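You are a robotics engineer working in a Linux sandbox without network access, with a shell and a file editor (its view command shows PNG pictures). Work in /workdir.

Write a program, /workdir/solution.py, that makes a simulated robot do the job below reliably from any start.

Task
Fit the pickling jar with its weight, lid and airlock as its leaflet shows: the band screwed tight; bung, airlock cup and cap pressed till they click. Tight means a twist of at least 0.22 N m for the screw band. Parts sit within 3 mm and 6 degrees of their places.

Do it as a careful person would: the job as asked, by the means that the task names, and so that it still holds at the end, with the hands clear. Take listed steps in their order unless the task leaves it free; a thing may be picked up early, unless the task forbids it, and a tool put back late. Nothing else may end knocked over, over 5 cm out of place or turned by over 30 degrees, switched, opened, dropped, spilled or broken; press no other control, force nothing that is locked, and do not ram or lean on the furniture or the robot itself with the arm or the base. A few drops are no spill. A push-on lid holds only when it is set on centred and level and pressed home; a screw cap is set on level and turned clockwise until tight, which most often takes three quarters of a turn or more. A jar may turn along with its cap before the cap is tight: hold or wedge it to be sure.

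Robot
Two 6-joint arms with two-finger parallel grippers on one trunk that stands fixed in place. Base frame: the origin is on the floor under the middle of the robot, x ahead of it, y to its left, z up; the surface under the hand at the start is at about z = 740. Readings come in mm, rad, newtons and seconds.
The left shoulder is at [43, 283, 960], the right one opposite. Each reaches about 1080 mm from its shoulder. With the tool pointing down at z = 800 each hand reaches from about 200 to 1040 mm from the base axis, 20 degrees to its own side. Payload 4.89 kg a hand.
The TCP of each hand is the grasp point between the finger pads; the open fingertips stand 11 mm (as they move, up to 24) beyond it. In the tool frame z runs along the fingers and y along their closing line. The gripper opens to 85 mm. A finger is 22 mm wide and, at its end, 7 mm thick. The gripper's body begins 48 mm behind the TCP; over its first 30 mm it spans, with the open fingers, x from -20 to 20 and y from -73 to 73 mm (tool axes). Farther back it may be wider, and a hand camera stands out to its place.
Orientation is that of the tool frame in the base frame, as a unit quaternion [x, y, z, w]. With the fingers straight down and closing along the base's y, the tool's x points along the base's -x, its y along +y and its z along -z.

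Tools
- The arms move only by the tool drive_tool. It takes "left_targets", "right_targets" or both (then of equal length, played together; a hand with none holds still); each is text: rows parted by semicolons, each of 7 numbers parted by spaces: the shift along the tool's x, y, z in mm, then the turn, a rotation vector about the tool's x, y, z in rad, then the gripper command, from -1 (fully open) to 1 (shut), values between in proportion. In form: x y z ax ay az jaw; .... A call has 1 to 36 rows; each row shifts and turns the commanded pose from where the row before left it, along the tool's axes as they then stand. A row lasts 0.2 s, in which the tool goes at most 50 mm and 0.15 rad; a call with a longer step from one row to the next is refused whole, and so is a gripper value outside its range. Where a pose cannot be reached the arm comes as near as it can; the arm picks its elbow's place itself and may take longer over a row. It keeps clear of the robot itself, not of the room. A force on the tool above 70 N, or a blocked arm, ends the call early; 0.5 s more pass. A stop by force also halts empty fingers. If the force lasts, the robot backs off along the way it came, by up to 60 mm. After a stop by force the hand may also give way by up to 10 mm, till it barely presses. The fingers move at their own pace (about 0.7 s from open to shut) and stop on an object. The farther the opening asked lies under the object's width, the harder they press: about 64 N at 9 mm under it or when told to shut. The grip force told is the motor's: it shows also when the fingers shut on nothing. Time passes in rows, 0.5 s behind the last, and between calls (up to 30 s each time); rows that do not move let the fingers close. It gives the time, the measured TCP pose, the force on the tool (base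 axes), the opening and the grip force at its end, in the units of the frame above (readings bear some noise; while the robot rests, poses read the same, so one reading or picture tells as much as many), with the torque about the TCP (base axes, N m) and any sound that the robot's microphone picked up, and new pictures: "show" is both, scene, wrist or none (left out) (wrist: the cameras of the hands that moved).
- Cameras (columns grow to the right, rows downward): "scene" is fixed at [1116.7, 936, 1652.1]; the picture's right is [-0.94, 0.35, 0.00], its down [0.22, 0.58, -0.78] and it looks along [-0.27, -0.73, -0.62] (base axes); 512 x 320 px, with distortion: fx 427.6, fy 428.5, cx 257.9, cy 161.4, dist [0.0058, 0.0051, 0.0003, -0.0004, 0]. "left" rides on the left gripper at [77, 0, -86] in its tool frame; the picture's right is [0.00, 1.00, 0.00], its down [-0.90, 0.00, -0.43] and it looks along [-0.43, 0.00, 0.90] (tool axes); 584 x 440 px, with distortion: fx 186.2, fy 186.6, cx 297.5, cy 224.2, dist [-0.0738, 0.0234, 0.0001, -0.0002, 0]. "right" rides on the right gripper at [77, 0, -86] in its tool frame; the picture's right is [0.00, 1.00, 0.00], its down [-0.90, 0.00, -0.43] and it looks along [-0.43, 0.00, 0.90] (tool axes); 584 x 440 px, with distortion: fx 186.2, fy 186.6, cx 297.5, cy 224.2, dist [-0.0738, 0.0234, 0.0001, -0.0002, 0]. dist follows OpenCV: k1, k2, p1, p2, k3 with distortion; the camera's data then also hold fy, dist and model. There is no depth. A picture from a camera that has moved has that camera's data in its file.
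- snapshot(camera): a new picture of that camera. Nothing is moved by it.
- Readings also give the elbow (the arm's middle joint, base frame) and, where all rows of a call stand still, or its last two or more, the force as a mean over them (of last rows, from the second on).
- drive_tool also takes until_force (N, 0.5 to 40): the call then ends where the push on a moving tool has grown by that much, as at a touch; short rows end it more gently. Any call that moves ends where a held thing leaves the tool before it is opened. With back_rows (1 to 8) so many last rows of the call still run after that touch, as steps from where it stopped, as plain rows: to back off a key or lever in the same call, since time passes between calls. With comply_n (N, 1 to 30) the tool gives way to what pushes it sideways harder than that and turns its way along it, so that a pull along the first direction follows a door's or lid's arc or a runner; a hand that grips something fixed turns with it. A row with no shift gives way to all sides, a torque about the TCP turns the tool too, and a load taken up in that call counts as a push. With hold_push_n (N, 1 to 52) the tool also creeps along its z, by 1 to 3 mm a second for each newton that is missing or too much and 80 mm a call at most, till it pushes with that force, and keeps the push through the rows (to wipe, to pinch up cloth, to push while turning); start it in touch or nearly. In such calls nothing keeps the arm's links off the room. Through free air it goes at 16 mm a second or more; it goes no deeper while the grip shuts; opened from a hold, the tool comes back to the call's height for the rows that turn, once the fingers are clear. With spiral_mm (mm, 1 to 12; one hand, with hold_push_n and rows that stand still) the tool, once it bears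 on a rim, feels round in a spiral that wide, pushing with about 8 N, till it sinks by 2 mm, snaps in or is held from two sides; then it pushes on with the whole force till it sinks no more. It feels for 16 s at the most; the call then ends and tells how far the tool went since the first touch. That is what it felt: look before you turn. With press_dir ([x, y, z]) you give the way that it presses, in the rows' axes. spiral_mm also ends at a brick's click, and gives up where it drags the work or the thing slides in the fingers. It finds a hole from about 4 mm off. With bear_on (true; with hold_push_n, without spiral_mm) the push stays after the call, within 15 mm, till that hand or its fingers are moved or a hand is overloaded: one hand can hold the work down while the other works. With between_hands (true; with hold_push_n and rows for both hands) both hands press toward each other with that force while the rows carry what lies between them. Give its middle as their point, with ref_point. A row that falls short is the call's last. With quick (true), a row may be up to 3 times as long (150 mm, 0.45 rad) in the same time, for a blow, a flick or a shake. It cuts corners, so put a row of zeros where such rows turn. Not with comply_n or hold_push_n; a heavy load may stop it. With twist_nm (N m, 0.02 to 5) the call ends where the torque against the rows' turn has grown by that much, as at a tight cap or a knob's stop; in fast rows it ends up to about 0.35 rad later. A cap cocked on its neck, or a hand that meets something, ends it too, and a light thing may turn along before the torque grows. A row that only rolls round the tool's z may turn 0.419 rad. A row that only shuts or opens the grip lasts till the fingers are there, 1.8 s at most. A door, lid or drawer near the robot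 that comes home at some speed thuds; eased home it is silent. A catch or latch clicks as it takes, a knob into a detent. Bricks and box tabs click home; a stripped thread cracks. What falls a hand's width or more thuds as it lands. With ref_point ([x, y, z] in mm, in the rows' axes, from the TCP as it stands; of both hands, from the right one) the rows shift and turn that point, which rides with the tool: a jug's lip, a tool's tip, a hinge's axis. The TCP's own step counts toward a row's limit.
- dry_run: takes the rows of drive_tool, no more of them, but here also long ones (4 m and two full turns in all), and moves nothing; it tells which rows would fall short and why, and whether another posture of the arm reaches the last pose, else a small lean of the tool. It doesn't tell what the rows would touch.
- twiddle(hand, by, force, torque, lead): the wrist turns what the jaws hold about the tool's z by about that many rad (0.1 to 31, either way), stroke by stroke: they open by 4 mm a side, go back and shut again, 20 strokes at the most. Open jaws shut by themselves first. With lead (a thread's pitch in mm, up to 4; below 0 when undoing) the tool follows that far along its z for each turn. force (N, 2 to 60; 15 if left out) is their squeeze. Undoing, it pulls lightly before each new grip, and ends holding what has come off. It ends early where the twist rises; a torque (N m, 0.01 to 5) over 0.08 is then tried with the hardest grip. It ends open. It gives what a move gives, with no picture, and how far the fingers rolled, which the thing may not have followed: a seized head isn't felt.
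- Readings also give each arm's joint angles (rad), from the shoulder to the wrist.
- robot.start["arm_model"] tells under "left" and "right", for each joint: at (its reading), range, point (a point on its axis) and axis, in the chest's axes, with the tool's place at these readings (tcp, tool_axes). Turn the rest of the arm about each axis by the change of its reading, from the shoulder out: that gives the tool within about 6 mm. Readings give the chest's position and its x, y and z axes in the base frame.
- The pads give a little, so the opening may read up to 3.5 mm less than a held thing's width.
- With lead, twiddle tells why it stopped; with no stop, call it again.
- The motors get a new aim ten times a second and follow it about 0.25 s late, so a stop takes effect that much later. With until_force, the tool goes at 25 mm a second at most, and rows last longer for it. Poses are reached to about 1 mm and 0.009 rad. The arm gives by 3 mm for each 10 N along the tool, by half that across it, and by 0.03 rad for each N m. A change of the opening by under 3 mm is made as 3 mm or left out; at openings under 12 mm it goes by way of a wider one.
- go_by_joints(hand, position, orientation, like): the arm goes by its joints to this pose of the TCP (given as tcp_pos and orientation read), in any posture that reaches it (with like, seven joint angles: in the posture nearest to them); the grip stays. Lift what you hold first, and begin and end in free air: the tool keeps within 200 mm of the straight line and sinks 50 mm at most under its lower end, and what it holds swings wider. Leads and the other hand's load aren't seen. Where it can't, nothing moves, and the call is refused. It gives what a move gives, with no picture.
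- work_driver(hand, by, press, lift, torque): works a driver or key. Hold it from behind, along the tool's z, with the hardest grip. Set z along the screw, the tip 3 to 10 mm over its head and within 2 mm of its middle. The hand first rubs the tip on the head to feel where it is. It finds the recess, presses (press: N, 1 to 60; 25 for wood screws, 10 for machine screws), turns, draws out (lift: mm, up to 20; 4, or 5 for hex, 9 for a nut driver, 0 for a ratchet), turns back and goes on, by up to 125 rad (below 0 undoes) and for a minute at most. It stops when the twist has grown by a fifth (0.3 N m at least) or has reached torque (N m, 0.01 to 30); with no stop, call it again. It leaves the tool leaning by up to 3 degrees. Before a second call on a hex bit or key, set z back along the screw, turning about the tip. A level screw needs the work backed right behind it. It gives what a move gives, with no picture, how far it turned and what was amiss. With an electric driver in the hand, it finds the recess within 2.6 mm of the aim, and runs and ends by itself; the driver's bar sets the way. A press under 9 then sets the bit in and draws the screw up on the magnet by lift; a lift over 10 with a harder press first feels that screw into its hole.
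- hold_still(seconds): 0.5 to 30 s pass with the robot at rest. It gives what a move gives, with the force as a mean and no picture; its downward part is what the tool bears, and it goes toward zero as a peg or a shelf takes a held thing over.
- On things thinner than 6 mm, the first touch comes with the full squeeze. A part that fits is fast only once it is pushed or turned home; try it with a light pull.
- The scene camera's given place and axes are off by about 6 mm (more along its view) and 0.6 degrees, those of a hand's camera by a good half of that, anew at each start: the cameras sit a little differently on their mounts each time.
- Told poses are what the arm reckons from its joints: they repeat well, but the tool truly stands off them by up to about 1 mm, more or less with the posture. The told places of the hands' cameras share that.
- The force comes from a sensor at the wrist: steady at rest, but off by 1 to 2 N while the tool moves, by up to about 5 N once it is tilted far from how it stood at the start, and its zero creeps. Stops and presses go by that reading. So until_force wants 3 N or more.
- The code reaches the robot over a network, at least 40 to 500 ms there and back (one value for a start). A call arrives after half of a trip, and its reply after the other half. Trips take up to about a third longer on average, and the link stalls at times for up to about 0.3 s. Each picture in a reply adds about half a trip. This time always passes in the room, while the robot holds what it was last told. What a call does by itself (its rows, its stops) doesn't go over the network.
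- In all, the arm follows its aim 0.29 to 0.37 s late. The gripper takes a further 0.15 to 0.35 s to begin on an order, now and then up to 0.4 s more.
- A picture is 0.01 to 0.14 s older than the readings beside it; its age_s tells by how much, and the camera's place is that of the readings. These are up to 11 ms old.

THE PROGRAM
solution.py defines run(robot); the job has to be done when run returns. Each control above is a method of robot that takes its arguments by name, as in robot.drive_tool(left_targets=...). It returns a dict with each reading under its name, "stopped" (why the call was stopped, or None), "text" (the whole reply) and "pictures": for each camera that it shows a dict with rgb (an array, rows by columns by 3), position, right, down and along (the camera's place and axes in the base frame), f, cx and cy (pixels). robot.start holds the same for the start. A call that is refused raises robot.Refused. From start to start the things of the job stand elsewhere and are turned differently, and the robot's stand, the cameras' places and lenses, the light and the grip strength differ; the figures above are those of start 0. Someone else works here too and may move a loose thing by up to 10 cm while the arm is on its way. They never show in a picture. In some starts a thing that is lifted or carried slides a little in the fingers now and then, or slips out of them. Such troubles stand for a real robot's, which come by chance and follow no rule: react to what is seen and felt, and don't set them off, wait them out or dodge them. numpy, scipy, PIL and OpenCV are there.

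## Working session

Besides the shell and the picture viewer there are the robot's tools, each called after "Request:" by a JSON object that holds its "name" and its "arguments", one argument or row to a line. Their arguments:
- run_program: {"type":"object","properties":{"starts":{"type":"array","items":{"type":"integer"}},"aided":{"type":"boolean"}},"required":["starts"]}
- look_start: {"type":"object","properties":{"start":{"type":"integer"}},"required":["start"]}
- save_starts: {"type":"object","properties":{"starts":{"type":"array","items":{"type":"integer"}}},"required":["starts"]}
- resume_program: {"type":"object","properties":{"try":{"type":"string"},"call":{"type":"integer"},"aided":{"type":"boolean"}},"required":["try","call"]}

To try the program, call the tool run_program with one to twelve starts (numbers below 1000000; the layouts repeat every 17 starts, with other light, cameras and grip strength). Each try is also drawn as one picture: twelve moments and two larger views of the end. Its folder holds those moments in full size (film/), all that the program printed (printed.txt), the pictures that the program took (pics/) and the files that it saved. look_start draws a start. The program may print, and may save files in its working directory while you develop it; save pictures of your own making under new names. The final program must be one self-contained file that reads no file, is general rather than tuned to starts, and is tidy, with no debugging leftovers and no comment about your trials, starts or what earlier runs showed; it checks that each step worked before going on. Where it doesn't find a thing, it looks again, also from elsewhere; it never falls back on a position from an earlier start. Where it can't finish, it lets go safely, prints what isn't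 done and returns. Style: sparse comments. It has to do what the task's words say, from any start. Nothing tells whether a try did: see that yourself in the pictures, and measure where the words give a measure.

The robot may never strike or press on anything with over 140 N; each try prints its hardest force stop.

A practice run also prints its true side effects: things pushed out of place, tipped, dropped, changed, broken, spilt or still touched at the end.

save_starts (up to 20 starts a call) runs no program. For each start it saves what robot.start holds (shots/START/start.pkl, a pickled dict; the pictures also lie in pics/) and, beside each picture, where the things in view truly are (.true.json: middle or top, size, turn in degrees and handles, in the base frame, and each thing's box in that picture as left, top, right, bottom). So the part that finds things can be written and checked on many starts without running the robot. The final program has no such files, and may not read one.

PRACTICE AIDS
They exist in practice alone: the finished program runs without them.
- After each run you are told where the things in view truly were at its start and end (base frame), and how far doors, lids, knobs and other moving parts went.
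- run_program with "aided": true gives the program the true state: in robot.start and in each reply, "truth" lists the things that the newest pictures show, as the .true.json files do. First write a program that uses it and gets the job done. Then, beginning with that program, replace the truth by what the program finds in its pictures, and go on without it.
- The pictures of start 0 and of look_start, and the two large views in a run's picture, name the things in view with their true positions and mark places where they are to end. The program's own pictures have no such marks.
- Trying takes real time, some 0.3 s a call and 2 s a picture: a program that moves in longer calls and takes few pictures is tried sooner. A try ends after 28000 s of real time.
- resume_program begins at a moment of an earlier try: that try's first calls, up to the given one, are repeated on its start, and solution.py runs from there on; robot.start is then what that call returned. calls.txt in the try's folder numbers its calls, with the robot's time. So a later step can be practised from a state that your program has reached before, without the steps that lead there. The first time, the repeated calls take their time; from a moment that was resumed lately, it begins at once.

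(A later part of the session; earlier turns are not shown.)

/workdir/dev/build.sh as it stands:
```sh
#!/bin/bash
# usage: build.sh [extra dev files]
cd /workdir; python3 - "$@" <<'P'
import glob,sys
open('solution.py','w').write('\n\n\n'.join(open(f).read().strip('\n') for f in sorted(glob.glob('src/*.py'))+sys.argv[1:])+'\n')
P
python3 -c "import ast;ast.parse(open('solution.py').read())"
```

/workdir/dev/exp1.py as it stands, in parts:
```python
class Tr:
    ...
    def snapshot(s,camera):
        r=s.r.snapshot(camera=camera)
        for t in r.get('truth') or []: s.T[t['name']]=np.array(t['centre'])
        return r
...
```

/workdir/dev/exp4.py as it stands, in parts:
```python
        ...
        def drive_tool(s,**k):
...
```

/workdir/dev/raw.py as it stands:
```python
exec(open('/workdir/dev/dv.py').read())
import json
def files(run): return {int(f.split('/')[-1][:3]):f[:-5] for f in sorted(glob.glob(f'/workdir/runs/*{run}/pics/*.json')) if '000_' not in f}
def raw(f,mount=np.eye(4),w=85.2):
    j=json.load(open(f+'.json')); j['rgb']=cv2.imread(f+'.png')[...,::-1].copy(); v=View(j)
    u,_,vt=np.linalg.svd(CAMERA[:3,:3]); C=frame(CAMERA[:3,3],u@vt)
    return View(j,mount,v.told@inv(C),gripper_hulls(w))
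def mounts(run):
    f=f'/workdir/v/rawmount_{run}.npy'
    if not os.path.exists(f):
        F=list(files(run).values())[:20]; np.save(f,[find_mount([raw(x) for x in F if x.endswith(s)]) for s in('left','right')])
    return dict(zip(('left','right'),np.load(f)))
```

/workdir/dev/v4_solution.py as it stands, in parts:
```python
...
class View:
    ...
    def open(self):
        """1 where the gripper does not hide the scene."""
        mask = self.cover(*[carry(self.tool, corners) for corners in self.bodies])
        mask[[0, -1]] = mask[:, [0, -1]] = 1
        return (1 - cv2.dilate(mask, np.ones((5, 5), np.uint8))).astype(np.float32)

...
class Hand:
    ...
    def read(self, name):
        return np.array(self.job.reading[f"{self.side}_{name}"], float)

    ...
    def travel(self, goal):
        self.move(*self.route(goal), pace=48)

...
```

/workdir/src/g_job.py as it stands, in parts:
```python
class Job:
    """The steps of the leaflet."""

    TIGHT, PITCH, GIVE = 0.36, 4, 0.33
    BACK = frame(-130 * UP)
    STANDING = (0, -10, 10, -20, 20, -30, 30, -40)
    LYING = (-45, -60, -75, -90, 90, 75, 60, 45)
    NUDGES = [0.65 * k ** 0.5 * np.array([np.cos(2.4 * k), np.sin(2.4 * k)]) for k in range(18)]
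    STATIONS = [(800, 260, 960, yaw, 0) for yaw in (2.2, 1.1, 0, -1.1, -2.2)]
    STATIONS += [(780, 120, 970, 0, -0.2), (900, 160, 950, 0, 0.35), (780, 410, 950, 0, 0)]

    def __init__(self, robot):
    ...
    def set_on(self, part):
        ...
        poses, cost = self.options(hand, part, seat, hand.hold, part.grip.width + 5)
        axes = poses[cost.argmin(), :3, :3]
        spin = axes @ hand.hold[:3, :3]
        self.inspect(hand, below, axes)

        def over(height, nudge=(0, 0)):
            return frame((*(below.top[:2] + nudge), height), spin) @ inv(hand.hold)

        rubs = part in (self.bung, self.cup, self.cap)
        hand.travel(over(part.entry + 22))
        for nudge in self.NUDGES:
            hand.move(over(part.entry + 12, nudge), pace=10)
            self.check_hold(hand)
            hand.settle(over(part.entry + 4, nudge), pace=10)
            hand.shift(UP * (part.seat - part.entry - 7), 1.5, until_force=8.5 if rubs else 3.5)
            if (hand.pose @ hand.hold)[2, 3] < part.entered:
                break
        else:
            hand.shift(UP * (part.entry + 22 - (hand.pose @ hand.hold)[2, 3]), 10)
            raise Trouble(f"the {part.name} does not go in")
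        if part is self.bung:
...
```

View /workdir/v/709.png

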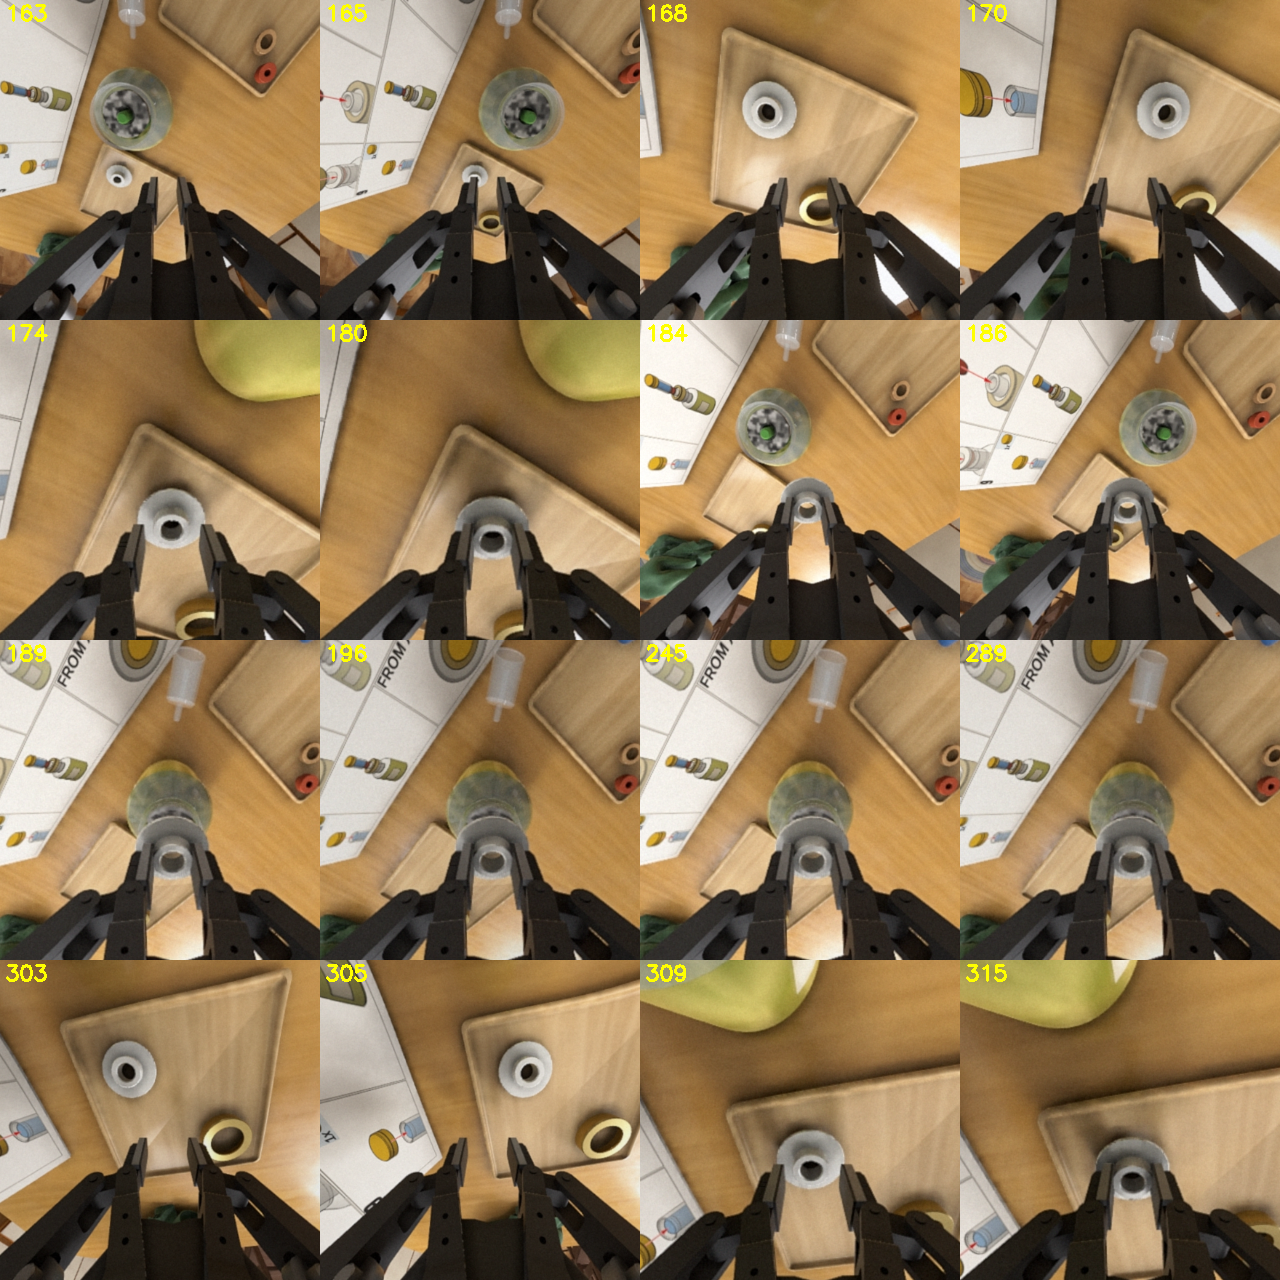

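```bash
cd /workdir; export OMP_NUM_THREADS=1 OPENBLAS_NUM_THREADS=1; cat > dev/t709.py <<'E'
exec(open('/workdir/dev/raw.py').read())
F=files('033_start709')
for n in (180,189,196,201,205,213,220,225,230,237,245,249,256,264,268,272,277,284,289,315,323):
    v=raw(F[n]); print(n,v.tool[:3,3],v.tool[:3,2],v.tool[:3,0])
E
python3 dev/t709.py; sed -n '/    def measure/,/    def confirm/p' src/e_table.py
```

```text
180 [ 724.73 -182.34  783.  ] [-0.  0. -1.] [-0.51  0.86  0.  ]
189 [708.95 -42.78 923.84] [ 0.    0.01 -1.  ] [-0.64  0.76  0.  ]
196 [708.77 -42.07 924.14] [ 0.    0.01 -1.  ] [-0.64  0.76  0.  ]
201 [709.57 -43.46 923.46] [ 0.    0.01 -1.  ] [-0.65  0.76  0.  ]
205 [709.19 -41.52 923.83] [ 0.    0.01 -1.  ] [-0.65  0.76  0.  ]
213 [708.53 -42.43 924.31] [ 0.    0.01 -1.  ] [-0.65  0.76  0.  ]
220 [709.8  -42.86 924.5 ] [ 0.    0.01 -1.  ] [-0.65  0.76  0.  ]
225 [709.35 -41.31 923.89] [-0.    0.01 -1.  ] [-0.64  0.76  0.  ]
230 [708.71 -43.7  924.41] [ 0.01  0.   -1.  ] [-0.64  0.76 -0.  ]
237 [711.1  -42.1  924.45] [-0.    0.01 -1.  ] [-0.65  0.76  0.01]
245 [707.64 -42.69 924.3 ] [ 0.    0.01 -1.  ] [-0.65  0.76  0.01]
249 [710.3  -44.34 924.06] [-0.  0. -1.] [-0.65  0.76  0.  ]
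256 [710.07 -41.11 923.67] [ 0.    0.01 -1.  ] [-0.65  0.76  0.01]
264 [707.54 -42.72 924.16] [-0.  0. -1.] [-0.64  0.77  0.  ]
268 [711.07 -43.19 923.96] [-0.  0. -1.] [-0.65  0.76  0.  ]
272 [708.21 -40.19 923.69] [-0.    0.01 -1.  ] [-0.65  0.76  0.01]
277 [709.05 -44.81 924.21] [-0.    0.01 -1.  ] [-0.65  0.76  0.01]
284 [710.65 -40.7  924.05] [ 0.  0. -1.] [-0.65  0.76  0.  ]
289 [706.36 -42.31 923.75] [-0.  0. -1.] [-0.65  0.76  0.  ]
315 [ 724.91 -182.01  782.52] [-0.   -0.01 -1.  ] [ 0.17  0.98 -0.01]
323 [708.5  -43.2  923.11] [-0.   -0.01 -1.  ] [-0.    1.   -0.01]
    def measure(self, part, views):
        """Corrects a part's pose from close views; returns its pose as seen, or None if it is not there."""
        centre, others, least = carry(part.pose, UP * part.centre), self.others(part), part.least
        if part in self.stack:
            score, pose = match_level(part, part.pose, views, others, 12)
        elif centre[2] < TABLE + 70:
            poses = [part.pose, *shifted(part.rests, self.floor(centre))]
            score, pose = match_resting(part, poses, views, lattice((6, 6, 1), (2, 2, 3)), others)
            found_again = any(norm(part.middle - place) < 20 for place in self.sought_in_vain[part])
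            least -= 0.08 * part.clear + 0.04 * found_again
        elif part.seat + part.height < self.jar.top[2]:
            score, pose = match_level(part, frame((*centre[:2], part.seat)), views, others, 6)
            mouth = self.jar.top + self.jar.skin() * [0.4, 0.4, 0]
            score, least = score - colour_error(part, views, [mouth, carry(pose, part.skin())], 0.5), 0.28
        else:
            score, pose = match_resting(part, [frame(centre - UP * part.centre)], views, lattice((5, 5, 4), 2), others)
        if score < 0.68 and part.lifted and part not in self.stack:
            astray = self.match_astray(part, centre, views)
            if astray[0] > max(score, part.least) + 0.13:
                score, pose = astray
        if score < least:
            self.sought_in_vain[part].append(part.middle)
            return None
        self.place(part, pose)
        return pose

    def match_astray(self, part, near, views):
        """The best score and pose of a part that may lean on something or have come to rest anywhere on the jar."""
        top = max((fitted.top for fitted in self.stack), key=lambda top: top[2])
        base = top if near[2] > TABLE + 70 else self.floor(near)
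        sunk = [frame((*base[:2], z)) for z in np.arange(part.entered, base[2], 5)]
        poses = [*shifted(part.rests + part.leanings, base), *sunk]
        return match_resting(part, poses, views, lattice((12, 12, 0), 2.4), self.others(part))

    def confirm(self, part, view):
```

```bash
cd /workdir; export OMP_NUM_THREADS=1 OPENBLAS_NUM_THREADS=1; sed -n '/^def match_held/,/^def /p' src/e_fit.py; python3 - <<'E'
import cv2,numpy as np
ims=[]
for n in (180,184,186,189,289,315,318,323):
    im=cv2.imread(f'/workdir/runs/033_start709/pics/{n}_right.png'); c=cv2.resize(im[205:305,252:352],(320,320),interpolation=cv2.INTER_CUBIC)
    for y in range(0,320,40): cv2.line(c,(0,y),(8,y),(0,0,255)); cv2.line(c,(156,y),(164,y),(0,0,255))
    cv2.putText(c,str(n),(15,20),0,.7,(0,255,255),2); ims.append(c)
cv2.imwrite('/workdir/v/709.png',np.vstack([np.hstack(ims[i:i+4]) for i in range(0,8,4)]))
E
```

```text
def match_held(part, hold, before, after):
    """How far a held part has slid along the fingers between two views, and how alike its edges then look."""
    points, _, normals = visible_edges(part, before.tool @ hold, before, spacing=1.5)
    slides = np.arange(-48, 49) / 4
    pixels = before.project(carry(before.tool, carry(hold, points) + slides[:, None, None] * UP))
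    offsets, weights = before.nearest_edges(pixels[48], normals, 1.2)
    pixels += offsets[:, None] * normals

    def features(view, pixels):
        across = view.sample(view.tones, pixels[..., None, :] + np.linspace(-3.2, 3.2, 9)[:, None] * normals[:, None])
        slopes = norm(np.diff(across, axis=-2), axis=-1)
        strength = (view.sample(view.grain, pixels) * doubled(normals)).sum(-1) * slopes[..., 3:5].mean(-1) ** 0.3
        slopes -= slopes.mean(-1, keepdims=True)
        return strength @ weights ** 2, slopes / np.sqrt((slopes ** 2).sum(-1, keepdims=True) + view.faint ** 2)

    (strength, profiles), (strengths, tried) = features(before, pixels[48]), features(after, pixels)
    scores = 0.6 * strengths / (strength + 1) + 0.4 * (tried * profiles).sum((1, 2)) / ((profiles ** 2).sum() + 1)
    best = (scores - 0.004 * abs(slides) - 0.03 * (slides != 0)).argmax()
    return slides[best], scores[best]
```

View /workdir/v/709.png

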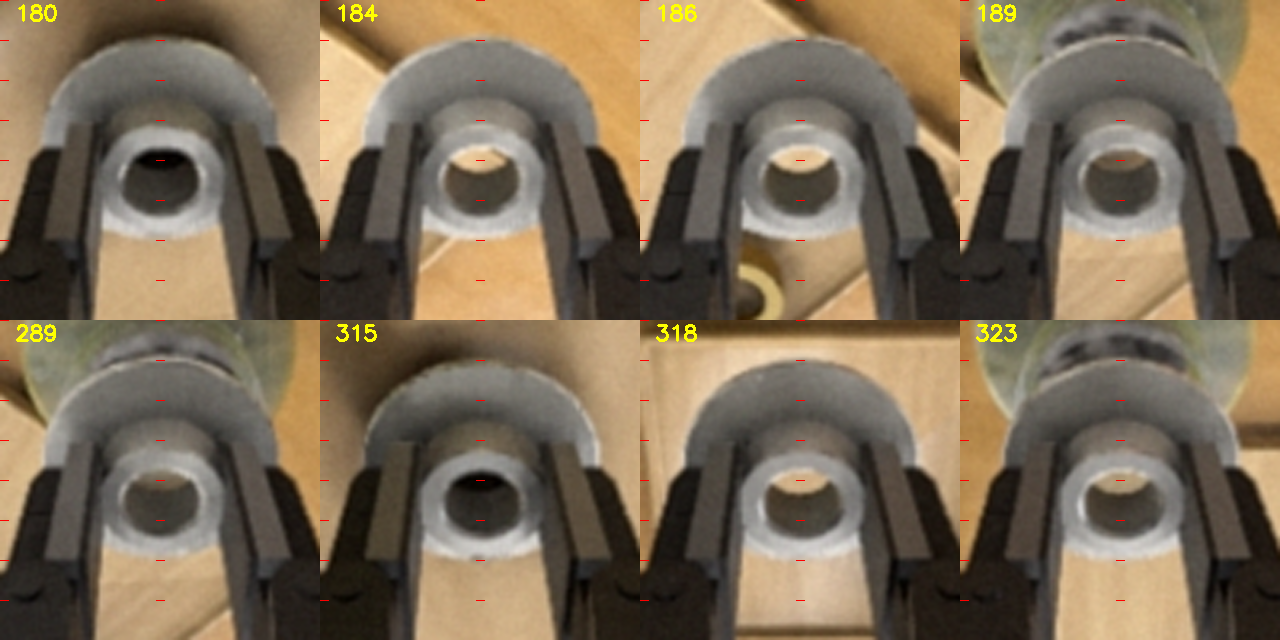

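```bash
cd /workdir; cat > solution.py <<'E'
import numpy as np
def run(robot):
    np.set_printoptions(suppress=True,precision=2,linewidth=200)
    side='right'; jaw=1-(16.6+.5)/43
    def show(r): print(r['time_s'],r['right_tcp_pos'],r['right_wrist_force'],r['right_torque'],r['right_grip_width'],r['right_joint angles'],r['stopped'])
    def go(dz,n,**o):
        r=robot.drive_tool(right_targets=';'.join(['0 0 %.3f 0 0 0 %.4f'%(dz/n,jaw)]*n),**o); show(r); return r
    def truth():
        print([(x['name'],x['centre'],x['tilt'],x['foot_top_z']) for x in robot.snapshot(camera=side).get('truth') or [] if 800<x['centre'][2]<900 and 'leaf' not in x['name']])
    show(robot.start); truth()
    r=go(13,9,until_force=3.5); truth()
    go(0,3)
    for _ in range(4): go(1.5,1); 
    truth()
E
```

```text
(no output)
```

Request:
{"name": "resume_program", "arguments": {
  "try": "033_start709",
  "call": 164,
  "aided": true
}}

```text
start 709: the program ran to its end; ended at 255 s after 9 calls; force stops 0; side effects: pj lid is still touched; picture: runs/035_start709/film.png
truly, at the start (base frame, mm): pickling jar middle [707.0, -44.0, 807.0], turned 70.0 degrees; pickle follower middle [817.0, -183.0, 766.0], turned 90.0 degrees; stone weight middle [741.0, -249.0, 759.0], turned -78.0 degrees; pickling lid middle [723.0, -183.0, 756.0], turned 90.0 degrees; airlock bell middle [705.0, 193.0, 766.0], turned 86.0 degrees; screw band middle [817.0, -277.0, 754.0], turned 0.0 degrees; rubber bung middle [841.0, 93.0, 756.0], turned -145.0 degrees; airlock cup middle [640.0, 61.0, 757.0], turned -152.0 degrees; airlock cap middle [861.0, 309.0, 746.0], turned 109.0 degrees; pickling leaflet middle [511.0, -66.0, 873.0], turned 89.0 degrees; airlock tray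 middle [770.0, 170.0, 751.0], turned 90.0 degrees; jar lid tray middle [770.0, -230.0, 746.0], turned 90.0 degrees
truly, at the end (base frame, mm): pickling jar middle [708.0, -43.0, 807.0], turned 71.0 degrees; pickle follower middle [707.0, -43.0, 852.0], turned 98.0 degrees; stone weight middle [707.0, -42.0, 849.0], turned -57.0 degrees; pickling lid middle [709.0, -43.0, 879.0], turned 99.0 degrees; airlock bell middle [705.0, 193.0, 766.0], turned 86.0 degrees; screw band middle [817.0, -277.0, 754.0], turned 0.0 degrees; rubber bung middle [841.0, 93.0, 756.0], turned -145.0 degrees; airlock cup middle [640.0, 61.0, 757.0], turned -152.0 degrees; airlock cap middle [861.0, 309.0, 746.0], turned 109.0 degrees; pickling leaflet middle [511.0, -66.0, 873.0], turned 89.0 degrees; jar lid tray middle [770.0, -230.0, 746.0], turned 90.0 degrees; airlock tray middle [770.0, 170.0, 751.0], turned 90.0 degrees
247.8 [709.6, -43.4, 915.0] [0.3, 0.1, 0.1] [-0.03, 0.03, 0.0] 26.4 [0.344, 0.684, 0.0, 1.23, 1.918, 1.566, 1.208] None
[('pickling jar', [708.0, -43.0, 807.0], 0, [740.0, 875.0]), ('pickle follower', [707.0, -43.0, 852.0], 0, [832.0, 873.0]), ('stone weight', [707.0, -42.0, 849.0], 0, [836.0, 862.0]), ('pickling lid', [709.0, -43.0, 889.0], 0, [879.0, 900.0])]
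249.9 [709.3, -43.5, 908.3] [-0.5, 0.2, 0.7] [-0.06, 0.01, 0.0] 26.0 [0.344, 0.691, 0.0, 1.237, 1.93, 1.566, 1.206] stopped in row 7 (right hand): the force on the tool changed by as much as was asked; the commanded pose now lies on the row's line, as far along as the tool got
[('pickling jar', [708.0, -43.0, 807.0], 0, [740.0, 875.0]), ('pickle follower', [707.0, -43.0, 852.0], 0, [832.0, 873.0]), ('stone weight', [707.0, -42.0, 849.0], 0, [836.0, 862.0]), ('pickling lid', [709.0, -43.0, 883.0], 0, [872.0, 893.0])]
251.4 [709.4, -43.5, 908.4] [-0.1, 0.6, 0.7] [-0.09, 0.01, 0.01] 26.0 [0.344, 0.691, 0.0, 1.237, 1.93, 1.566, 1.206] None
252.4 [709.2, -43.5, 908.2] [-0.6, -0.1, 2.9] [-0.02, -0.02, 0.0] 26.0 [0.346, 0.689, 0.0, 1.239, 1.934, 1.566, 1.208] None
253.3 [708.8, -43.5, 905.2] [0.6, 0.1, -0.1] [-0.05, 0.1, -0.01] 26.0 [0.344, 0.693, 0.0, 1.243, 1.936, 1.566, 1.206] None
254.3 [708.9, -43.1, 905.2] [-1.7, -1.9, 2.3] [-0.1, 0.11, -0.01] 26.0 [0.346, 0.695, 0.0, 1.239, 1.934, 1.567, 1.208] None
255.2 [708.8, -43.3, 905.1] [-1.0, -0.7, 4.6] [-0.11, 0.11, 0.01] 26.0 [0.346, 0.695, 0.0, 1.241, 1.937, 1.567, 1.208] None
[('pickling jar', [708.0, -43.0, 807.0], 0, [740.0, 875.0]), ('pickle follower', [707.0, -43.0, 852.0], 0, [832.0, 873.0]), ('stone weight', [707.0, -42.0, 849.0], 0, [836.0, 862.0]), ('pickling lid', [709.0, -43.0, 879.0], 0, [869.0, 890.0])]
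```

```bash
cd /workdir; cp dev/v4_solution.py solution.py
```

```text
(no output)
```

```bash
cd /workdir; python3 - <<'E'
import glob,re
for f in sorted(glob.glob('runs/0[12][0-9]_*/log.txt')):
    if f<'runs/019': continue
    T=open(f).read().split('\n'); out={}; part=None; ref=None; last=None
    for l in T:
        m=re.match(r'P\d+ c\d+ \S+ \w over (\w+) \(\[.*?\], \S+, \[(\S+),',l)
        z=re.match(r'  c\d+ \S+ \w (\S+) \[ *\S+ +\S+ +([\d.]+) *\]',l)
        if m and last: part=m.group(1); ref=float(m.group(2))-last
        if z:
            last=float(z.group(2))
            if z.group(1)=='shift<set_on' and part: out.setdefault(part,[]).append(round(last+ref))
    print(f[5:17],{k:v for k,v in out.items() if k in('lid','band','weight')})
E
```

```text
019_start408 {'weight': [858], 'lid': [872, 869], 'band': [869]}
019_start409 {'weight': [857], 'lid': [869], 'band': [869]}
019_start410 {'weight': [861], 'lid': [868], 'band': [874, 867]}
019_start411 {'weight': [858], 'lid': [872], 'band': [874, 877, 868]}
019_start412 {'weight': [858], 'lid': [868], 'band': [869]}
019_start413 {'weight': [860], 'lid': [869], 'band': [869]}
019_start416 {'weight': [858], 'lid': [868], 'band': [874, 869]}
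019_start417 {'weight': [861], 'lid': [868], 'band': [877, 869]}
019_start418 {'weight': [858], 'lid': [872, 869], 'band': [874, 868]}
019_start421 {'weight': [859], 'lid': [869], 'band': [868]}
019_start423 {'weight': [858], 'lid': [869], 'band': [869]}
019_start424 {'weight': [857], 'lid': [869], 'band': [874, 868]}
020_start423 {'weight': [865], 'lid': [869], 'band': [869]}
020_start425 {'weight': [859], 'lid': [869], 'band': [868]}
020_start426 {'weight': [858], 'lid': [868]}
020_start427 {'weight': [861], 'lid': [871], 'band': [869]}
020_start428 {'weight': [858], 'lid': [869], 'band': [868]}
020_start429 {'weight': [858], 'lid': [872], 'band': [868]}
020_start430 {'weight': [859], 'lid': [868], 'band': [874, 869]}
020_start431 {}
020_start432 {'weight': [859], 'lid': [868], 'band': [869]}
020_start436 {'weight': [858], 'lid': [869], 'band': [869]}
020_start437 {'weight': [856], 'lid': [871], 'band': [869]}
020_start439 {'lid': [869]}
021_start510 {'weight': [859], 'lid': [869], 'band': [874, 869]}
021_start511 {'weight': [857], 'lid': [869], 'band': [869]}
021_start512 {}
021_start515 {'weight': [854], 'band': [869]}
021_start516 {'weight': [858], 'lid': [869], 'band': [873, 873, 874, 869]}
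021_start518 {'weight': [858], 'lid': [869], 'band': [869]}
021_start519 {'weight': [858], 'lid': [869], 'band': [869]}
021_start520 {'weight': [854], 'lid': [869], 'band': [869]}
021_start523 {'weight': [857], 'lid': [870], 'band': [869]}
021_start524 {'weight': [860], 'lid': [869], 'band': [875, 876, 869]}
021_start525 {'lid': [868], 'band': [869]}
021_start526 {'weight': [858], 'lid': [869], 'band': [868]}
022_start529 {}
022_start530 {}
022_start533 {}
022_start534 {}
022_start537 {}
022_start540 {}
023_start544 {'weight': [859], 'lid': [869], 'band': [869]}
023_start545 {'weight': [859], 'lid': [869], 'band': [874, 873, 869]}
023_start546 {'weight': [860], 'lid': [869], 'band': [868]}
023_start547 {'weight': [858], 'lid': [872, 869], 'band': [869]}
023_start548 {'weight': [854], 'lid': [869], 'band': [869]}
023_start551 {}
023_start553 {'weight': [860], 'lid': [869], 'band': [868]}
023_start554 {'weight': [859], 'lid': [870], 'band': [869]}
023_start555 {'weight': [857], 'lid': [869], 'band': [869]}
023_start556 {}
023_start558 {'weight': [859], 'lid': [872], 'band': [873, 874, 869]}
023_start560 {'weight': [858], 'lid': [869], 'band': [868]}
024_start561 {'weight': [859], 'lid': [869], 'band': [876, 869]}
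024_start566 {'weight': [860], 'lid': [869], 'band': [869]}
024_start567 {'weight': [858], 'lid': [869], 'band': [876, 873, 877, 868]}
024_start568 {'weight': [860], 'lid': [869], 'band': [868]}
024_start569 {'weight': [857], 'lid': [869], 'band': [874, 869]}
024_start573 {'weight': [858], 'lid': [869], 'band': [869]}
024_start574 {'weight': [859], 'lid': [872, 873, 869], 'band': [874, 873, 868]}
024_start576 {'weight': [859], 'lid': [870], 'band': [869]}
028_start663 {'weight': [858], 'lid': [868], 'band': [869]}
028_start664 {'weight': [859], 'lid': [872, 872, 869], 'band': [874, 874, 873, 877, 869]}
028_start666 {'weight': [858], 'lid': [869], 'band': [873, 878, 869]}
028_start668 {'weight': [860], 'lid': [869], 'band': [869]}
028_start670 {'weight': [858], 'lid': [869], 'band': [877, 868]}
028_start674 {'weight': [858], 'lid': [869], 'band': [868]}
```

```bash
cd /workdir; python3 - <<'E'
p='src/g_job.py'; s=open(p).read()
s=s.replace("TIGHT, PITCH, GIVE = 0.36, 4, 0.33","TIGHT, PITCH, GIVE = 0.32, 4, 0.33")
old='''        rubs = part in (self.bung, self.cup, self.cap)
        hand.travel(over(part.entry + 22))
        for nudge in self.NUDGES:
'''
new='''        hand.travel(over(part.entry + 22))
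        for count, nudge in enumerate(self.NUDGES):
            rubs = part in (self.bung, self.cup, self.cap) or (part is self.lid and count > 2)
'''
assert old in s
open(p,'w').write(s.replace(old,new))
E
dev/build.sh; cp solution.py dev/v5_solution.py; diff dev/v4_solution.py solution.py
```

```text
1083c1083
<     TIGHT, PITCH, GIVE = 0.36, 4, 0.33
---
>     TIGHT, PITCH, GIVE = 0.32, 4, 0.33
1378d1377
<         rubs = part in (self.bung, self.cup, self.cap)
1380c1379,1380
<         for nudge in self.NUDGES:
---
>         for count, nudge in enumerate(self.NUDGES):
>             rubs = part in (self.bung, self.cup, self.cap) or (part is self.lid and count > 2)
```

Request:
{"name": "run_program", "arguments": {
  "starts": [714,716,718,719,720,721,722,723,726,727,729]
}}

```text
start 714: the program ran to its end; ended at 1135 s after 549 calls; force stops 0; side effects: none; picture: runs/036_start714/film.png
truly, at the start (base frame, mm): pickling jar middle [833.0, -32.0, 807.0], turned 142.0 degrees; pickle follower middle [839.0, -184.0, 766.0], turned -67.0 degrees; stone weight middle [732.0, -358.0, 753.0], turned 22.0 degrees; pickling lid middle [757.0, -179.0, 756.0], turned 157.0 degrees; airlock bell middle [828.0, 128.0, 766.0], turned -126.0 degrees; screw band middle [867.0, -277.0, 754.0], turned 0.0 degrees; rubber bung middle [905.0, 110.0, 756.0], turned 129.0 degrees; airlock cup middle [745.0, 214.0, 763.0], turned -10.0 degrees; airlock cap middle [991.0, 229.0, 746.0], turned -130.0 degrees; pickling leaflet middle [585.0, 43.0, 873.0], turned 96.0 degrees; green t-shirt middle [741.0, -512.0, 772.0], its own corners (two of the hem, then the upper outer ends) [[745.0, -591.0, 741.0], [737.0, -519.0, 741.0], [839.0, -463.0,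 741.0], [664.0, -567.0, 741.0]], the middle of its top edge [763.0, -428.0, 745.0], 21% lying open; jar lid tray middle [820.0, -230.0, 746.0], turned 90.0 degrees; airlock tray middle [820.0, 170.0, 751.0], turned 90.0 degrees
truly, at the end (base frame, mm): pickling jar middle [833.0, -33.0, 807.0], turned 141.0 degrees; stone weight middle [834.0, -33.0, 849.0], turned 27.0 degrees; pickling lid middle [833.0, -32.0, 879.0], turned 164.0 degrees; airlock bell middle [832.0, -32.0, 925.0], turned 112.0 degrees; screw band middle [833.0, -33.0, 872.0], turned -82.0 degrees; rubber bung middle [833.0, -33.0, 890.0], turned 112.0 degrees; airlock cup middle [833.0, -33.0, 916.0], turned -163.0 degrees; airlock cap middle [833.0, -33.0, 948.0], turned -150.0 degrees; green t-shirt middle [741.0, -512.0, 772.0], its own corners (two of the hem, then the upper outer ends) [[745.0, -591.0, 741.0], [737.0, -519.0, 741.0], [839.0, -463.0, 741.0], [664.0, -567.0, 741.0]], the middle of its top edge [763.0, -428.0, 745.0], 21% lying open
Trying again: the weight is off the middle.
Trying again: the fingers met something at the cup.
The jar is fitted.

start 716: the program ran to its end; ended at 718 s after 495 calls; force stops 0; side effects: none; picture: runs/036_start716/film.png
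truly, at the start (base frame, mm): pickling jar middle [606.0, -75.0, 807.0], turned 173.0 degrees; pickle follower middle [693.0, -214.0, 766.0], turned 23.0 degrees; stone weight middle [685.0, -428.0, 753.0], turned -109.0 degrees; pickling lid middle [623.0, -233.0, 756.0], turned 90.0 degrees; airlock bell middle [592.0, 115.0, 766.0], turned -47.0 degrees; screw band middle [717.0, -327.0, 754.0], turned 0.0 degrees; rubber bung middle [658.0, 87.0, 756.0], turned -88.0 degrees; airlock cup middle [635.0, 179.0, 763.0], turned -1.0 degrees; airlock cap middle [754.0, 250.0, 746.0], turned 171.0 degrees; jar lid tray middle [670.0, -280.0, 746.0], turned 90.0 degrees; green t-shirt middle [591.0, -562.0, 772.0], its own corners (two of the hem, then the upper outer ends) [[595.0, -641.0, 741.0], [587.0, -569.0, 741.0], [689.0, -513.0, 741.0], [514.0, -617.0, 741.0]], the middle of its top edge [613.0, -478.0, 745.0], 21% lying open; airlock tray middle [658.0, 105.0, 751.0], turned 96.0 degrees; pickling leaflet middle [414.0, -51.0, 873.0], turned 87.0 degrees
truly, at the end (base frame, mm): pickling jar middle [605.0, -75.0, 807.0], turned 174.0 degrees; pickle follower middle [604.0, -76.0, 852.0], turned 35.0 degrees; stone weight middle [605.0, -75.0, 849.0], turned -67.0 degrees; pickling lid middle [604.0, -75.0, 879.0], turned 99.0 degrees; airlock bell middle [605.0, -76.0, 925.0], turned -58.0 degrees; screw band middle [605.0, -75.0, 872.0], turned -75.0 degrees; rubber bung middle [604.0, -76.0, 890.0], turned -96.0 degrees; airlock cup middle [604.0, -76.0, 916.0], turned 48.0 degrees; airlock cap middle [604.0, -76.0, 948.0], turned 141.0 degrees; green t-shirt middle [591.0, -562.0, 772.0], its own corners (two of the hem, then the upper outer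 ends) [[595.0, -641.0, 741.0], [587.0, -569.0, 741.0], [689.0, -513.0, 741.0], [514.0, -617.0, 741.0]], the middle of its top edge [613.0, -478.0, 745.0], 21% lying open; jar lid tray middle [670.0, -280.0, 746.0], turned 90.0 degrees
The jar is fitted.

start 718: the program ran to its end; ended at 842 s after 460 calls; force stops 0; side effects: none; picture: runs/036_start718/film.png
truly, at the start (base frame, mm): pickling jar middle [747.0, -3.0, 807.0], turned -1.0 degrees; pickle follower middle [881.0, -123.0, 766.0], turned -149.0 degrees; stone weight middle [791.0, -254.0, 759.0], turned 110.0 degrees; pickling lid middle [773.0, -133.0, 756.0], turned 90.0 degrees; airlock bell middle [828.0, 263.0, 766.0], turned 130.0 degrees; screw band middle [867.0, -227.0, 754.0], turned 0.0 degrees; rubber bung middle [784.0, 217.0, 756.0], turned -159.0 degrees; airlock cup middle [966.0, 166.0, 757.0], turned -6.0 degrees; airlock cap middle [923.0, 360.0, 746.0], turned -117.0 degrees; pickling leaflet middle [576.0, 19.0, 873.0], turned 94.0 degrees; airlock tray middle [825.0, 212.0, 751.0], turned 89.0 degrees
truly, at the end (base frame, mm): pickling jar middle [747.0, -4.0, 807.0], turned 1.0 degrees; stone weight middle [747.0, -6.0, 849.0], turned 132.0 degrees; pickling lid middle [747.0, -5.0, 879.0], turned 99.0 degrees; airlock bell middle [747.0, -4.0, 925.0], turned 112.0 degrees; screw band middle [747.0, -4.0, 872.0], turned -75.0 degrees; rubber bung middle [747.0, -5.0, 890.0], turned -172.0 degrees; airlock cup middle [747.0, -5.0, 916.0], turned 160.0 degrees; airlock cap middle [747.0, -5.0, 948.0], turned -147.0 degrees; green t-shirt middle [741.0, -462.0, 772.0], its own corners (two of the hem, then the upper outer ends) [[745.0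, -541.0, 741.0], [737.0, -469.0, 741.0], [839.0, -413.0, 741.0], [664.0, -517.0, 741.0]], the middle of its top edge [763.0, -378.0, 745.0], 21% lying open
The jar is fitted.

start 719: the program ran to its end; ended at 831 s after 488 calls; force stops 0; side effects: none; picture: runs/036_start719/film.png
truly, at the start (base frame, mm): pickling jar middle [619.0, -12.0, 807.0], turned -116.0 degrees; pickle follower middle [739.0, -166.0, 766.0], turned 165.0 degrees; stone weight middle [633.0, -373.0, 753.0], turned 66.0 degrees; pickling lid middle [637.0, -181.0, 756.0], turned 99.0 degrees; airlock bell middle [644.0, 132.0, 766.0], turned 33.0 degrees; screw band middle [717.0, -277.0, 754.0], turned 0.0 degrees; rubber bung middle [689.0, 118.0, 756.0], turned -99.0 degrees; airlock cup middle [621.0, 203.0, 779.0], turned 0.0 degrees; airlock cap middle [749.0, 318.0, 746.0], turned -178.0 degrees; pickling leaflet middle [407.0, -111.0, 873.0], turned 91.0 degrees; jar lid tray middle [670.0, -230.0, 746.0], turned 90.0 degrees; airlock tray middle [670.0, 170.0, 751.0], turned 90.0 degrees; green t-shirt middle [591.0, -512.0, 772.0], its own corners (two of the hem, then the upper outer ends) [[595.0, -591.0, 741.0], [587.0, -519.0, 741.0], [689.0, -463.0, 741.0], [514.0, -567.0, 741.0]], the middle of its top edge [613.0, -428.0, 745.0], 21% lying open
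truly, at the end (base frame, mm): pickling jar middle [619.0, -13.0, 807.0], turned -117.0 degrees; pickle follower middle [620.0, -13.0, 852.0], turned -174.0 degrees; stone weight middle [619.0, -13.0, 849.0], turned 106.0 degrees; pickling lid middle [619.0, -13.0, 879.0], turned 116.0 degrees; airlock bell middle [619.0, -12.0, 925.0], turned 24.0 degrees; screw band middle [619.0, -13.0, 872.0], turned -76.0 degrees; rubber bung middle [620.0, -13.0, 890.0], turned -112.0 degrees; airlock cup middle [620.0, -13.0, 916.0], turned -10.0 degrees; airlock cap middle [620.0, -13.0, 948.0], turned 152.0 degrees; green t-shirt middle [591.0, -512.0, 772.0], its own corners (two of the hem, then the upper outer ends) [[595.0, -591.0, 741.0], [587.0, -519.0, 741.0], [689.0, -463.0, 741.0], [514.0, -567.0, 741.0]], the middle of its top edge [613.0, -428.0, 745.0], 21% lying open
The jar is fitted.

start 720: the program ran to its end; ended at 676 s after 462 calls; force stops 0; side effects: none; picture: runs/036_start720/film.png
truly, at the start (base frame, mm): pickling jar middle [651.0, -41.0, 807.0], turned 64.0 degrees; pickle follower middle [789.0, -157.0, 766.0], turned 9.0 degrees; stone weight middle [693.0, -246.0, 759.0], turned 90.0 degrees; pickling lid middle [673.0, -183.0, 756.0], turned 90.0 degrees; airlock bell middle [674.0, 152.0, 766.0], turned -53.0 degrees; screw band middle [767.0, -277.0, 754.0], turned 0.0 degrees; rubber bung middle [735.0, 160.0, 756.0], turned -15.0 degrees; airlock cup middle [628.0, 234.0, 779.0], turned 48.0 degrees; airlock cap middle [796.0, 204.0, 752.0], turned 17.0 degrees; pickling leaflet middle [464.0, -67.0, 873.0], turned 90.0 degrees; airlock tray middle [723.0, 169.0, 751.0], turned 94.0 degrees; jar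 lid tray middle [720.0, -230.0, 746.0], turned 90.0 degrees
truly, at the end (base frame, mm): pickling jar middle [651.0, -41.0, 807.0], turned 63.0 degrees; pickle follower middle [651.0, -41.0, 852.0], turned 14.0 degrees; stone weight middle [651.0, -40.0, 849.0], turned 96.0 degrees; pickling lid middle [652.0, -42.0, 879.0], turned 96.0 degrees; airlock bell middle [652.0, -42.0, 925.0], turned -64.0 degrees; screw band middle [651.0, -41.0, 872.0], turned -77.0 degrees; rubber bung middle [652.0, -42.0, 890.0], turned -28.0 degrees; airlock cup middle [652.0, -42.0, 916.0], turned 28.0 degrees; airlock cap middle [652.0, -42.0, 948.0], turned -3.0 degrees; green t-shirt middle [641.0, -512.0, 772.0], its own corners (two of the hem, then the upper outer ends) [[645.0, -591.0, 741.0], [637.0, -519.0, 741.0], [739.0, -463.0, 741.0], [564.0, -567.0, 741.0]], the middle of its top edge [663.0, -428.0, 745.0], 21% lying open
The jar is fitted.

start 721: the program ran to its end; ended at 795 s after 460 calls; force stops 0; side effects: none; picture: runs/036_start721/film.png
truly, at the start (base frame, mm): pickling jar middle [824.0, 8.0, 807.0], turned 72.0 degrees; pickle follower middle [867.0, -133.0, 766.0], turned 90.0 degrees; stone weight middle [722.0, -333.0, 753.0], turned 1.0 degrees; pickling lid middle [773.0, -133.0, 756.0], turned 90.0 degrees; airlock bell middle [754.0, 253.0, 766.0], turned -122.0 degrees; screw band middle [797.0, -216.0, 754.0], turned -144.0 degrees; rubber bung middle [928.0, 199.0, 750.0], turned -59.0 degrees; airlock cup middle [861.0, 185.0, 779.0], turned -1.0 degrees; airlock cap middle [1080.0, 251.0, 746.0], turned -18.0 degrees; pickling leaflet middle [576.0, -61.0, 873.0], turned 84.0 degrees; jar lid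 tray middle [820.0, -180.0, 746.0], turned 90.0 degrees; airlock tray middle [814.0, 230.0, 751.0], turned 90.0 degrees; green t-shirt middle [741.0, -462.0, 772.0], its own corners (two of the hem, then the upper outer ends) [[745.0, -541.0, 741.0], [737.0, -469.0, 741.0], [839.0, -413.0, 741.0], [664.0, -517.0, 741.0]], the middle of its top edge [763.0, -378.0, 745.0], 21% lying open
truly, at the end (base frame, mm): pickling jar middle [825.0, 8.0, 807.0], turned 70.0 degrees; stone weight middle [825.0, 8.0, 849.0], turned 18.0 degrees; pickling lid middle [825.0, 8.0, 879.0], turned 97.0 degrees; airlock bell middle [826.0, 8.0, 925.0], turned -110.0 degrees; screw band middle [825.0, 8.0, 872.0], turned 129.0 degrees; rubber bung middle [825.0, 8.0, 890.0], turned -77.0 degrees; airlock cup middle [825.0, 8.0, 916.0], turned -12.0 degrees; airlock cap middle [824.0, 8.0, 948.0], turned -38.0 degrees; green t-shirt middle [741.0, -462.0, 772.0], its own corners (two of the hem, then the upper outer ends) [[745.0, -541.0, 741.0], [737.0, -469.0, 741.0], [839.0, -413.0, 741.0], [664.0, -517.0, 741.0]], the middle of its top edge [763.0, -378.0, 745.0], 21% lying open
The jar is fitted.

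start 722: the program ran to its end; ended at 1035 s after 591 calls; force stops 0; side effects: none; picture: runs/036_start722/film.png
truly, at the start (base frame, mm): pickling jar middle [731.0, 8.0, 807.0], turned 36.0 degrees; pickle follower middle [817.0, -133.0, 766.0], turned 90.0 degrees; stone weight middle [742.0, -207.0, 759.0], turned -174.0 degrees; pickling lid middle [723.0, -133.0, 756.0], turned 90.0 degrees; airlock bell middle [783.0, 294.0, 766.0], turned 161.0 degrees; screw band middle [750.0, -322.0, 748.0], turned -7.0 degrees; rubber bung middle [812.0, 111.0, 751.0], turned -147.0 degrees; airlock cup middle [706.0, 206.0, 763.0], turned -20.0 degrees; airlock cap middle [805.0, 383.0, 746.0], turned 30.0 degrees; pickling leaflet middle [524.0, 5.0, 873.0], turned 89.0 degrees; jar lid tray middle [770.0, -180.0, 746.0], turned 90.0 degrees; airlock tray middle [770.0, 220.0, 751.0], turned 90.0 degrees
truly, at the end (base frame, mm): pickling jar middle [729.0, 8.0, 807.0], turned 37.0 degrees; pickle follower middle [729.0, 8.0, 852.0], turned 100.0 degrees; stone weight middle [730.0, 9.0, 849.0], turned -164.0 degrees; pickling lid middle [729.0, 7.0, 879.0], turned 97.0 degrees; airlock bell middle [729.0, 8.0, 925.0], turned 140.0 degrees; screw band middle [729.0, 8.0, 872.0], turned -73.0 degrees; rubber bung middle [729.0, 7.0, 890.0], turned -168.0 degrees; airlock cup middle [729.0, 7.0, 916.0], turned 77.0 degrees; airlock cap middle [729.0, 7.0, 948.0], turned 3.0 degrees; green t-shirt middle [691.0, -462.0, 772.0], its own corners (two of the hem, then the upper outer ends) [[695.0, -541.0, 741.0], [687.0, -469.0, 741.0], [789.0, -413.0, 741.0], [614.0, -517.0, 741.0]], the middle of its top edge [713.0, -378.0,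 745.0], 21% lying open
Trying again: the weight is off the middle.
Trying again: the band is not where it was.
Trying again: the fingers missed the bung.
Trying again: the bell is not where it was.
The jar is fitted.

start 723: the program ran to its end; ended at 1028 s after 529 calls; force stops 0; side effects: none; picture: runs/036_start723/film.png
truly, at the start (base frame, mm): pickling jar middle [830.0, 107.0, 807.0], turned 180.0 degrees; pickle follower middle [867.0, -83.0, 766.0], turned 90.0 degrees; stone weight middle [774.0, -271.0, 753.0], turned -136.0 degrees; pickling lid middle [773.0, -83.0, 756.0], turned 90.0 degrees; airlock bell middle [841.0, 227.0, 766.0], turned -108.0 degrees; screw band middle [800.0, -168.0, 754.0], turned -55.0 degrees; rubber bung middle [907.0, 252.0, 756.0], turned -80.0 degrees; airlock cup middle [679.0, 240.0, 757.0], turned -179.0 degrees; airlock cap middle [865.0, 429.0, 746.0], turned 35.0 degrees; pickling leaflet middle [570.0, 159.0, 873.0], turned 91.0 degrees; jar lid tray middle [820.0, -130.0, 746.0], turned 90.0 degrees; green t-shirt middle [741.0, -412.0, 772.0], its own corners (two of the hem, then the upper outer ends) [[745.0, -491.0, 741.0], [737.0, -419.0, 741.0], [839.0, -363.0, 741.0], [664.0, -467.0, 741.0]], the middle of its top edge [763.0, -328.0, 745.0], 21% lying open; airlock tray middle [820.0, 270.0, 751.0], turned 90.0 degrees
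truly, at the end (base frame, mm): pickling jar middle [830.0, 107.0, 807.0], turned -179.0 degrees; stone weight middle [831.0, 108.0, 849.0], turned 15.0 degrees; pickling lid middle [831.0, 108.0, 879.0], turned 99.0 degrees; airlock bell middle [832.0, 108.0, 925.0], turned -80.0 degrees; screw band middle [830.0, 107.0, 872.0], turned -10.0 degrees; rubber bung middle [831.0, 108.0, 890.0], turned -87.0 degrees; airlock cup middle [831.0, 108.0, 916.0], turned 124.0 degrees; airlock cap middle [831.0, 107.0, 948.0], turned 15.0 degrees; green t-shirt middle [741.0, -412.0, 772.0], its own corners (two of the hem, then the upper outer ends) [[745.0, -491.0, 741.0], [737.0, -419.0, 741.0], [839.0, -363.0, 741.0], [664.0, -467.0, 741.0]], the middle of its top edge [763.0, -328.0, 745.0], 21% lying open
The jar is fitted.

start 726: the program ran to its end; ended at 1052 s after 511 calls; force stops 0; side effects: none; picture: runs/036_start726/film.png
truly, at the start (base frame, mm): pickling jar middle [707.0, -44.0, 807.0], turned 70.0 degrees; pickle follower middle [817.0, -183.0, 766.0], turned 90.0 degrees; stone weight middle [741.0, -249.0, 759.0], turned -78.0 degrees; pickling lid middle [723.0, -183.0, 756.0], turned 90.0 degrees; airlock bell middle [705.0, 193.0, 766.0], turned 86.0 degrees; screw band middle [817.0, -277.0, 754.0], turned 0.0 degrees; rubber bung middle [841.0, 93.0, 756.0], turned -145.0 degrees; airlock cup middle [640.0, 61.0, 757.0], turned -152.0 degrees; airlock cap middle [861.0, 309.0, 746.0], turned 109.0 degrees; pickling leaflet middle [511.0, -66.0, 873.0], turned 89.0 degrees; airlock tray middle [770.0, 170.0, 751.0], turned 90.0 degrees; jar lid tray middle [770.0, -230.0, 746.0], turned 90.0 degrees
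truly, at the end (base frame, mm): pickling jar middle [707.0, -44.0, 807.0], turned 72.0 degrees; stone weight middle [709.0, -43.0, 849.0], turned -67.0 degrees; pickling lid middle [707.0, -44.0, 879.0], turned 95.0 degrees; airlock bell middle [708.0, -44.0, 925.0], turned 68.0 degrees; screw band middle [707.0, -44.0, 872.0], turned -84.0 degrees; rubber bung middle [708.0, -44.0, 890.0], turned -165.0 degrees; airlock cup middle [708.0, -44.0, 916.0], turned -146.0 degrees; airlock cap middle [708.0, -44.0, 948.0], turned 79.0 degrees; green t-shirt middle [691.0, -512.0, 772.0], its own corners (two of the hem, then the upper outer ends) [[695.0, -591.0, 741.0], [687.0, -519.0, 741.0], [789.0, -463.0, 741.0], [614.0, -567.0, 741.0]], the middle of its top edge [713.0, -428.0, 745.0], 21% lying open
Trying again: the band has been moved.
Trying again: the band is not where it was.
The jar is fitted.

start 727: the program ran to its end; ended at 692 s after 474 calls; force stops 0; side effects: none; picture: runs/036_start727/film.png
truly, at the start (base frame, mm): pickling jar middle [742.0, -3.0, 807.0], turned -179.0 degrees; pickle follower middle [794.0, -109.0, 766.0], turned -13.0 degrees; stone weight middle [662.0, -313.0, 753.0], turned 126.0 degrees; pickling lid middle [723.0, -133.0, 756.0], turned 90.0 degrees; airlock bell middle [733.0, 188.0, 766.0], turned -145.0 degrees; screw band middle [817.0, -227.0, 754.0], turned 0.0 degrees; rubber bung middle [726.0, 235.0, 756.0], turned -97.0 degrees; airlock cup middle [700.0, 287.0, 763.0], turned 118.0 degrees; airlock cap middle [824.0, 373.0, 746.0], turned -97.0 degrees; pickling leaflet middle [513.0, 24.0, 873.0], turned 90.0 degrees; jar lid tray middle [770.0, -180.0, 746.0], turned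 90.0 degrees; airlock tray middle [770.0, 220.0, 751.0], turned 90.0 degrees; green t-shirt middle [691.0, -462.0, 772.0], its own corners (two of the hem, then the upper outer ends) [[695.0, -541.0, 741.0], [687.0, -469.0, 741.0], [789.0, -413.0, 741.0], [614.0, -517.0, 741.0]], the middle of its top edge [713.0, -378.0, 745.0], 21% lying open
truly, at the end (base frame, mm): pickling jar middle [742.0, -4.0, 807.0], turned -180.0 degrees; stone weight middle [742.0, -5.0, 849.0], turned 152.0 degrees; pickling lid middle [742.0, -4.0, 879.0], turned 126.0 degrees; airlock bell middle [742.0, -4.0, 925.0], turned -157.0 degrees; screw band middle [742.0, -4.0, 872.0], turned -76.0 degrees; rubber bung middle [742.0, -4.0, 890.0], turned -114.0 degrees; airlock cup middle [742.0, -4.0, 916.0], turned -135.0 degrees; airlock cap middle [742.0, -4.0, 948.0], turned -127.0 degrees; green t-shirt middle [691.0, -462.0, 772.0], its own corners (two of the hem, then the upper outer ends) [[695.0, -541.0, 741.0], [687.0, -469.0, 741.0], [789.0, -413.0, 741.0], [614.0, -517.0, 741.0]], the middle of its top edge [713.0, -378.0, 745.0], 21% lying open
The jar is fitted.

start 729: the program ran to its end; ended at 706 s after 485 calls; force stops 0; side effects: none; picture: runs/036_start729/film.png
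truly, at the start (base frame, mm): pickling jar middle [684.0, 64.0, 807.0], turned -164.0 degrees; pickle follower middle [767.0, -83.0, 766.0], turned 90.0 degrees; stone weight middle [629.0, -275.0, 753.0], turned -30.0 degrees; pickling lid middle [673.0, -83.0, 756.0], turned 90.0 degrees; airlock bell middle [699.0, 236.0, 766.0], turned 44.0 degrees; screw band middle [658.0, -179.0, 754.0], turned 17.0 degrees; rubber bung middle [767.0, 223.0, 756.0], turned 0.0 degrees; airlock cup middle [682.0, 288.0, 763.0], turned -153.0 degrees; airlock cap middle [759.0, 286.0, 752.0], turned 52.0 degrees; airlock tray middle [720.0, 270.0, 751.0], turned 90.0 degrees; pickling leaflet middle [486.0, 88.0, 873.0], turned 89.0 degrees; jar lid tray middle [720.0, -130.0, 746.0], turned 90.0 degrees
truly, at the end (base frame, mm): pickling jar middle [683.0, 64.0, 807.0], turned -165.0 degrees; stone weight middle [683.0, 64.0, 849.0], turned -6.0 degrees; pickling lid middle [683.0, 65.0, 879.0], turned 97.0 degrees; airlock bell middle [683.0, 65.0, 925.0], turned 37.0 degrees; screw band middle [683.0, 64.0, 872.0], turned -61.0 degrees; rubber bung middle [684.0, 65.0, 890.0], turned -17.0 degrees; airlock cup middle [684.0, 65.0, 916.0], turned 141.0 degrees; airlock cap middle [684.0, 65.0, 948.0], turned 32.0 degrees; green t-shirt middle [641.0, -412.0, 772.0], its own corners (two of the hem, then the upper outer ends) [[645.0, -491.0, 741.0], [637.0, -419.0, 741.0], [739.0, -363.0, 741.0], [564.0, -467.0, 741.0]], the middle of its top edge [663.0, -328.0, 745.0], 21% lying open
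The jar is fitted.
```

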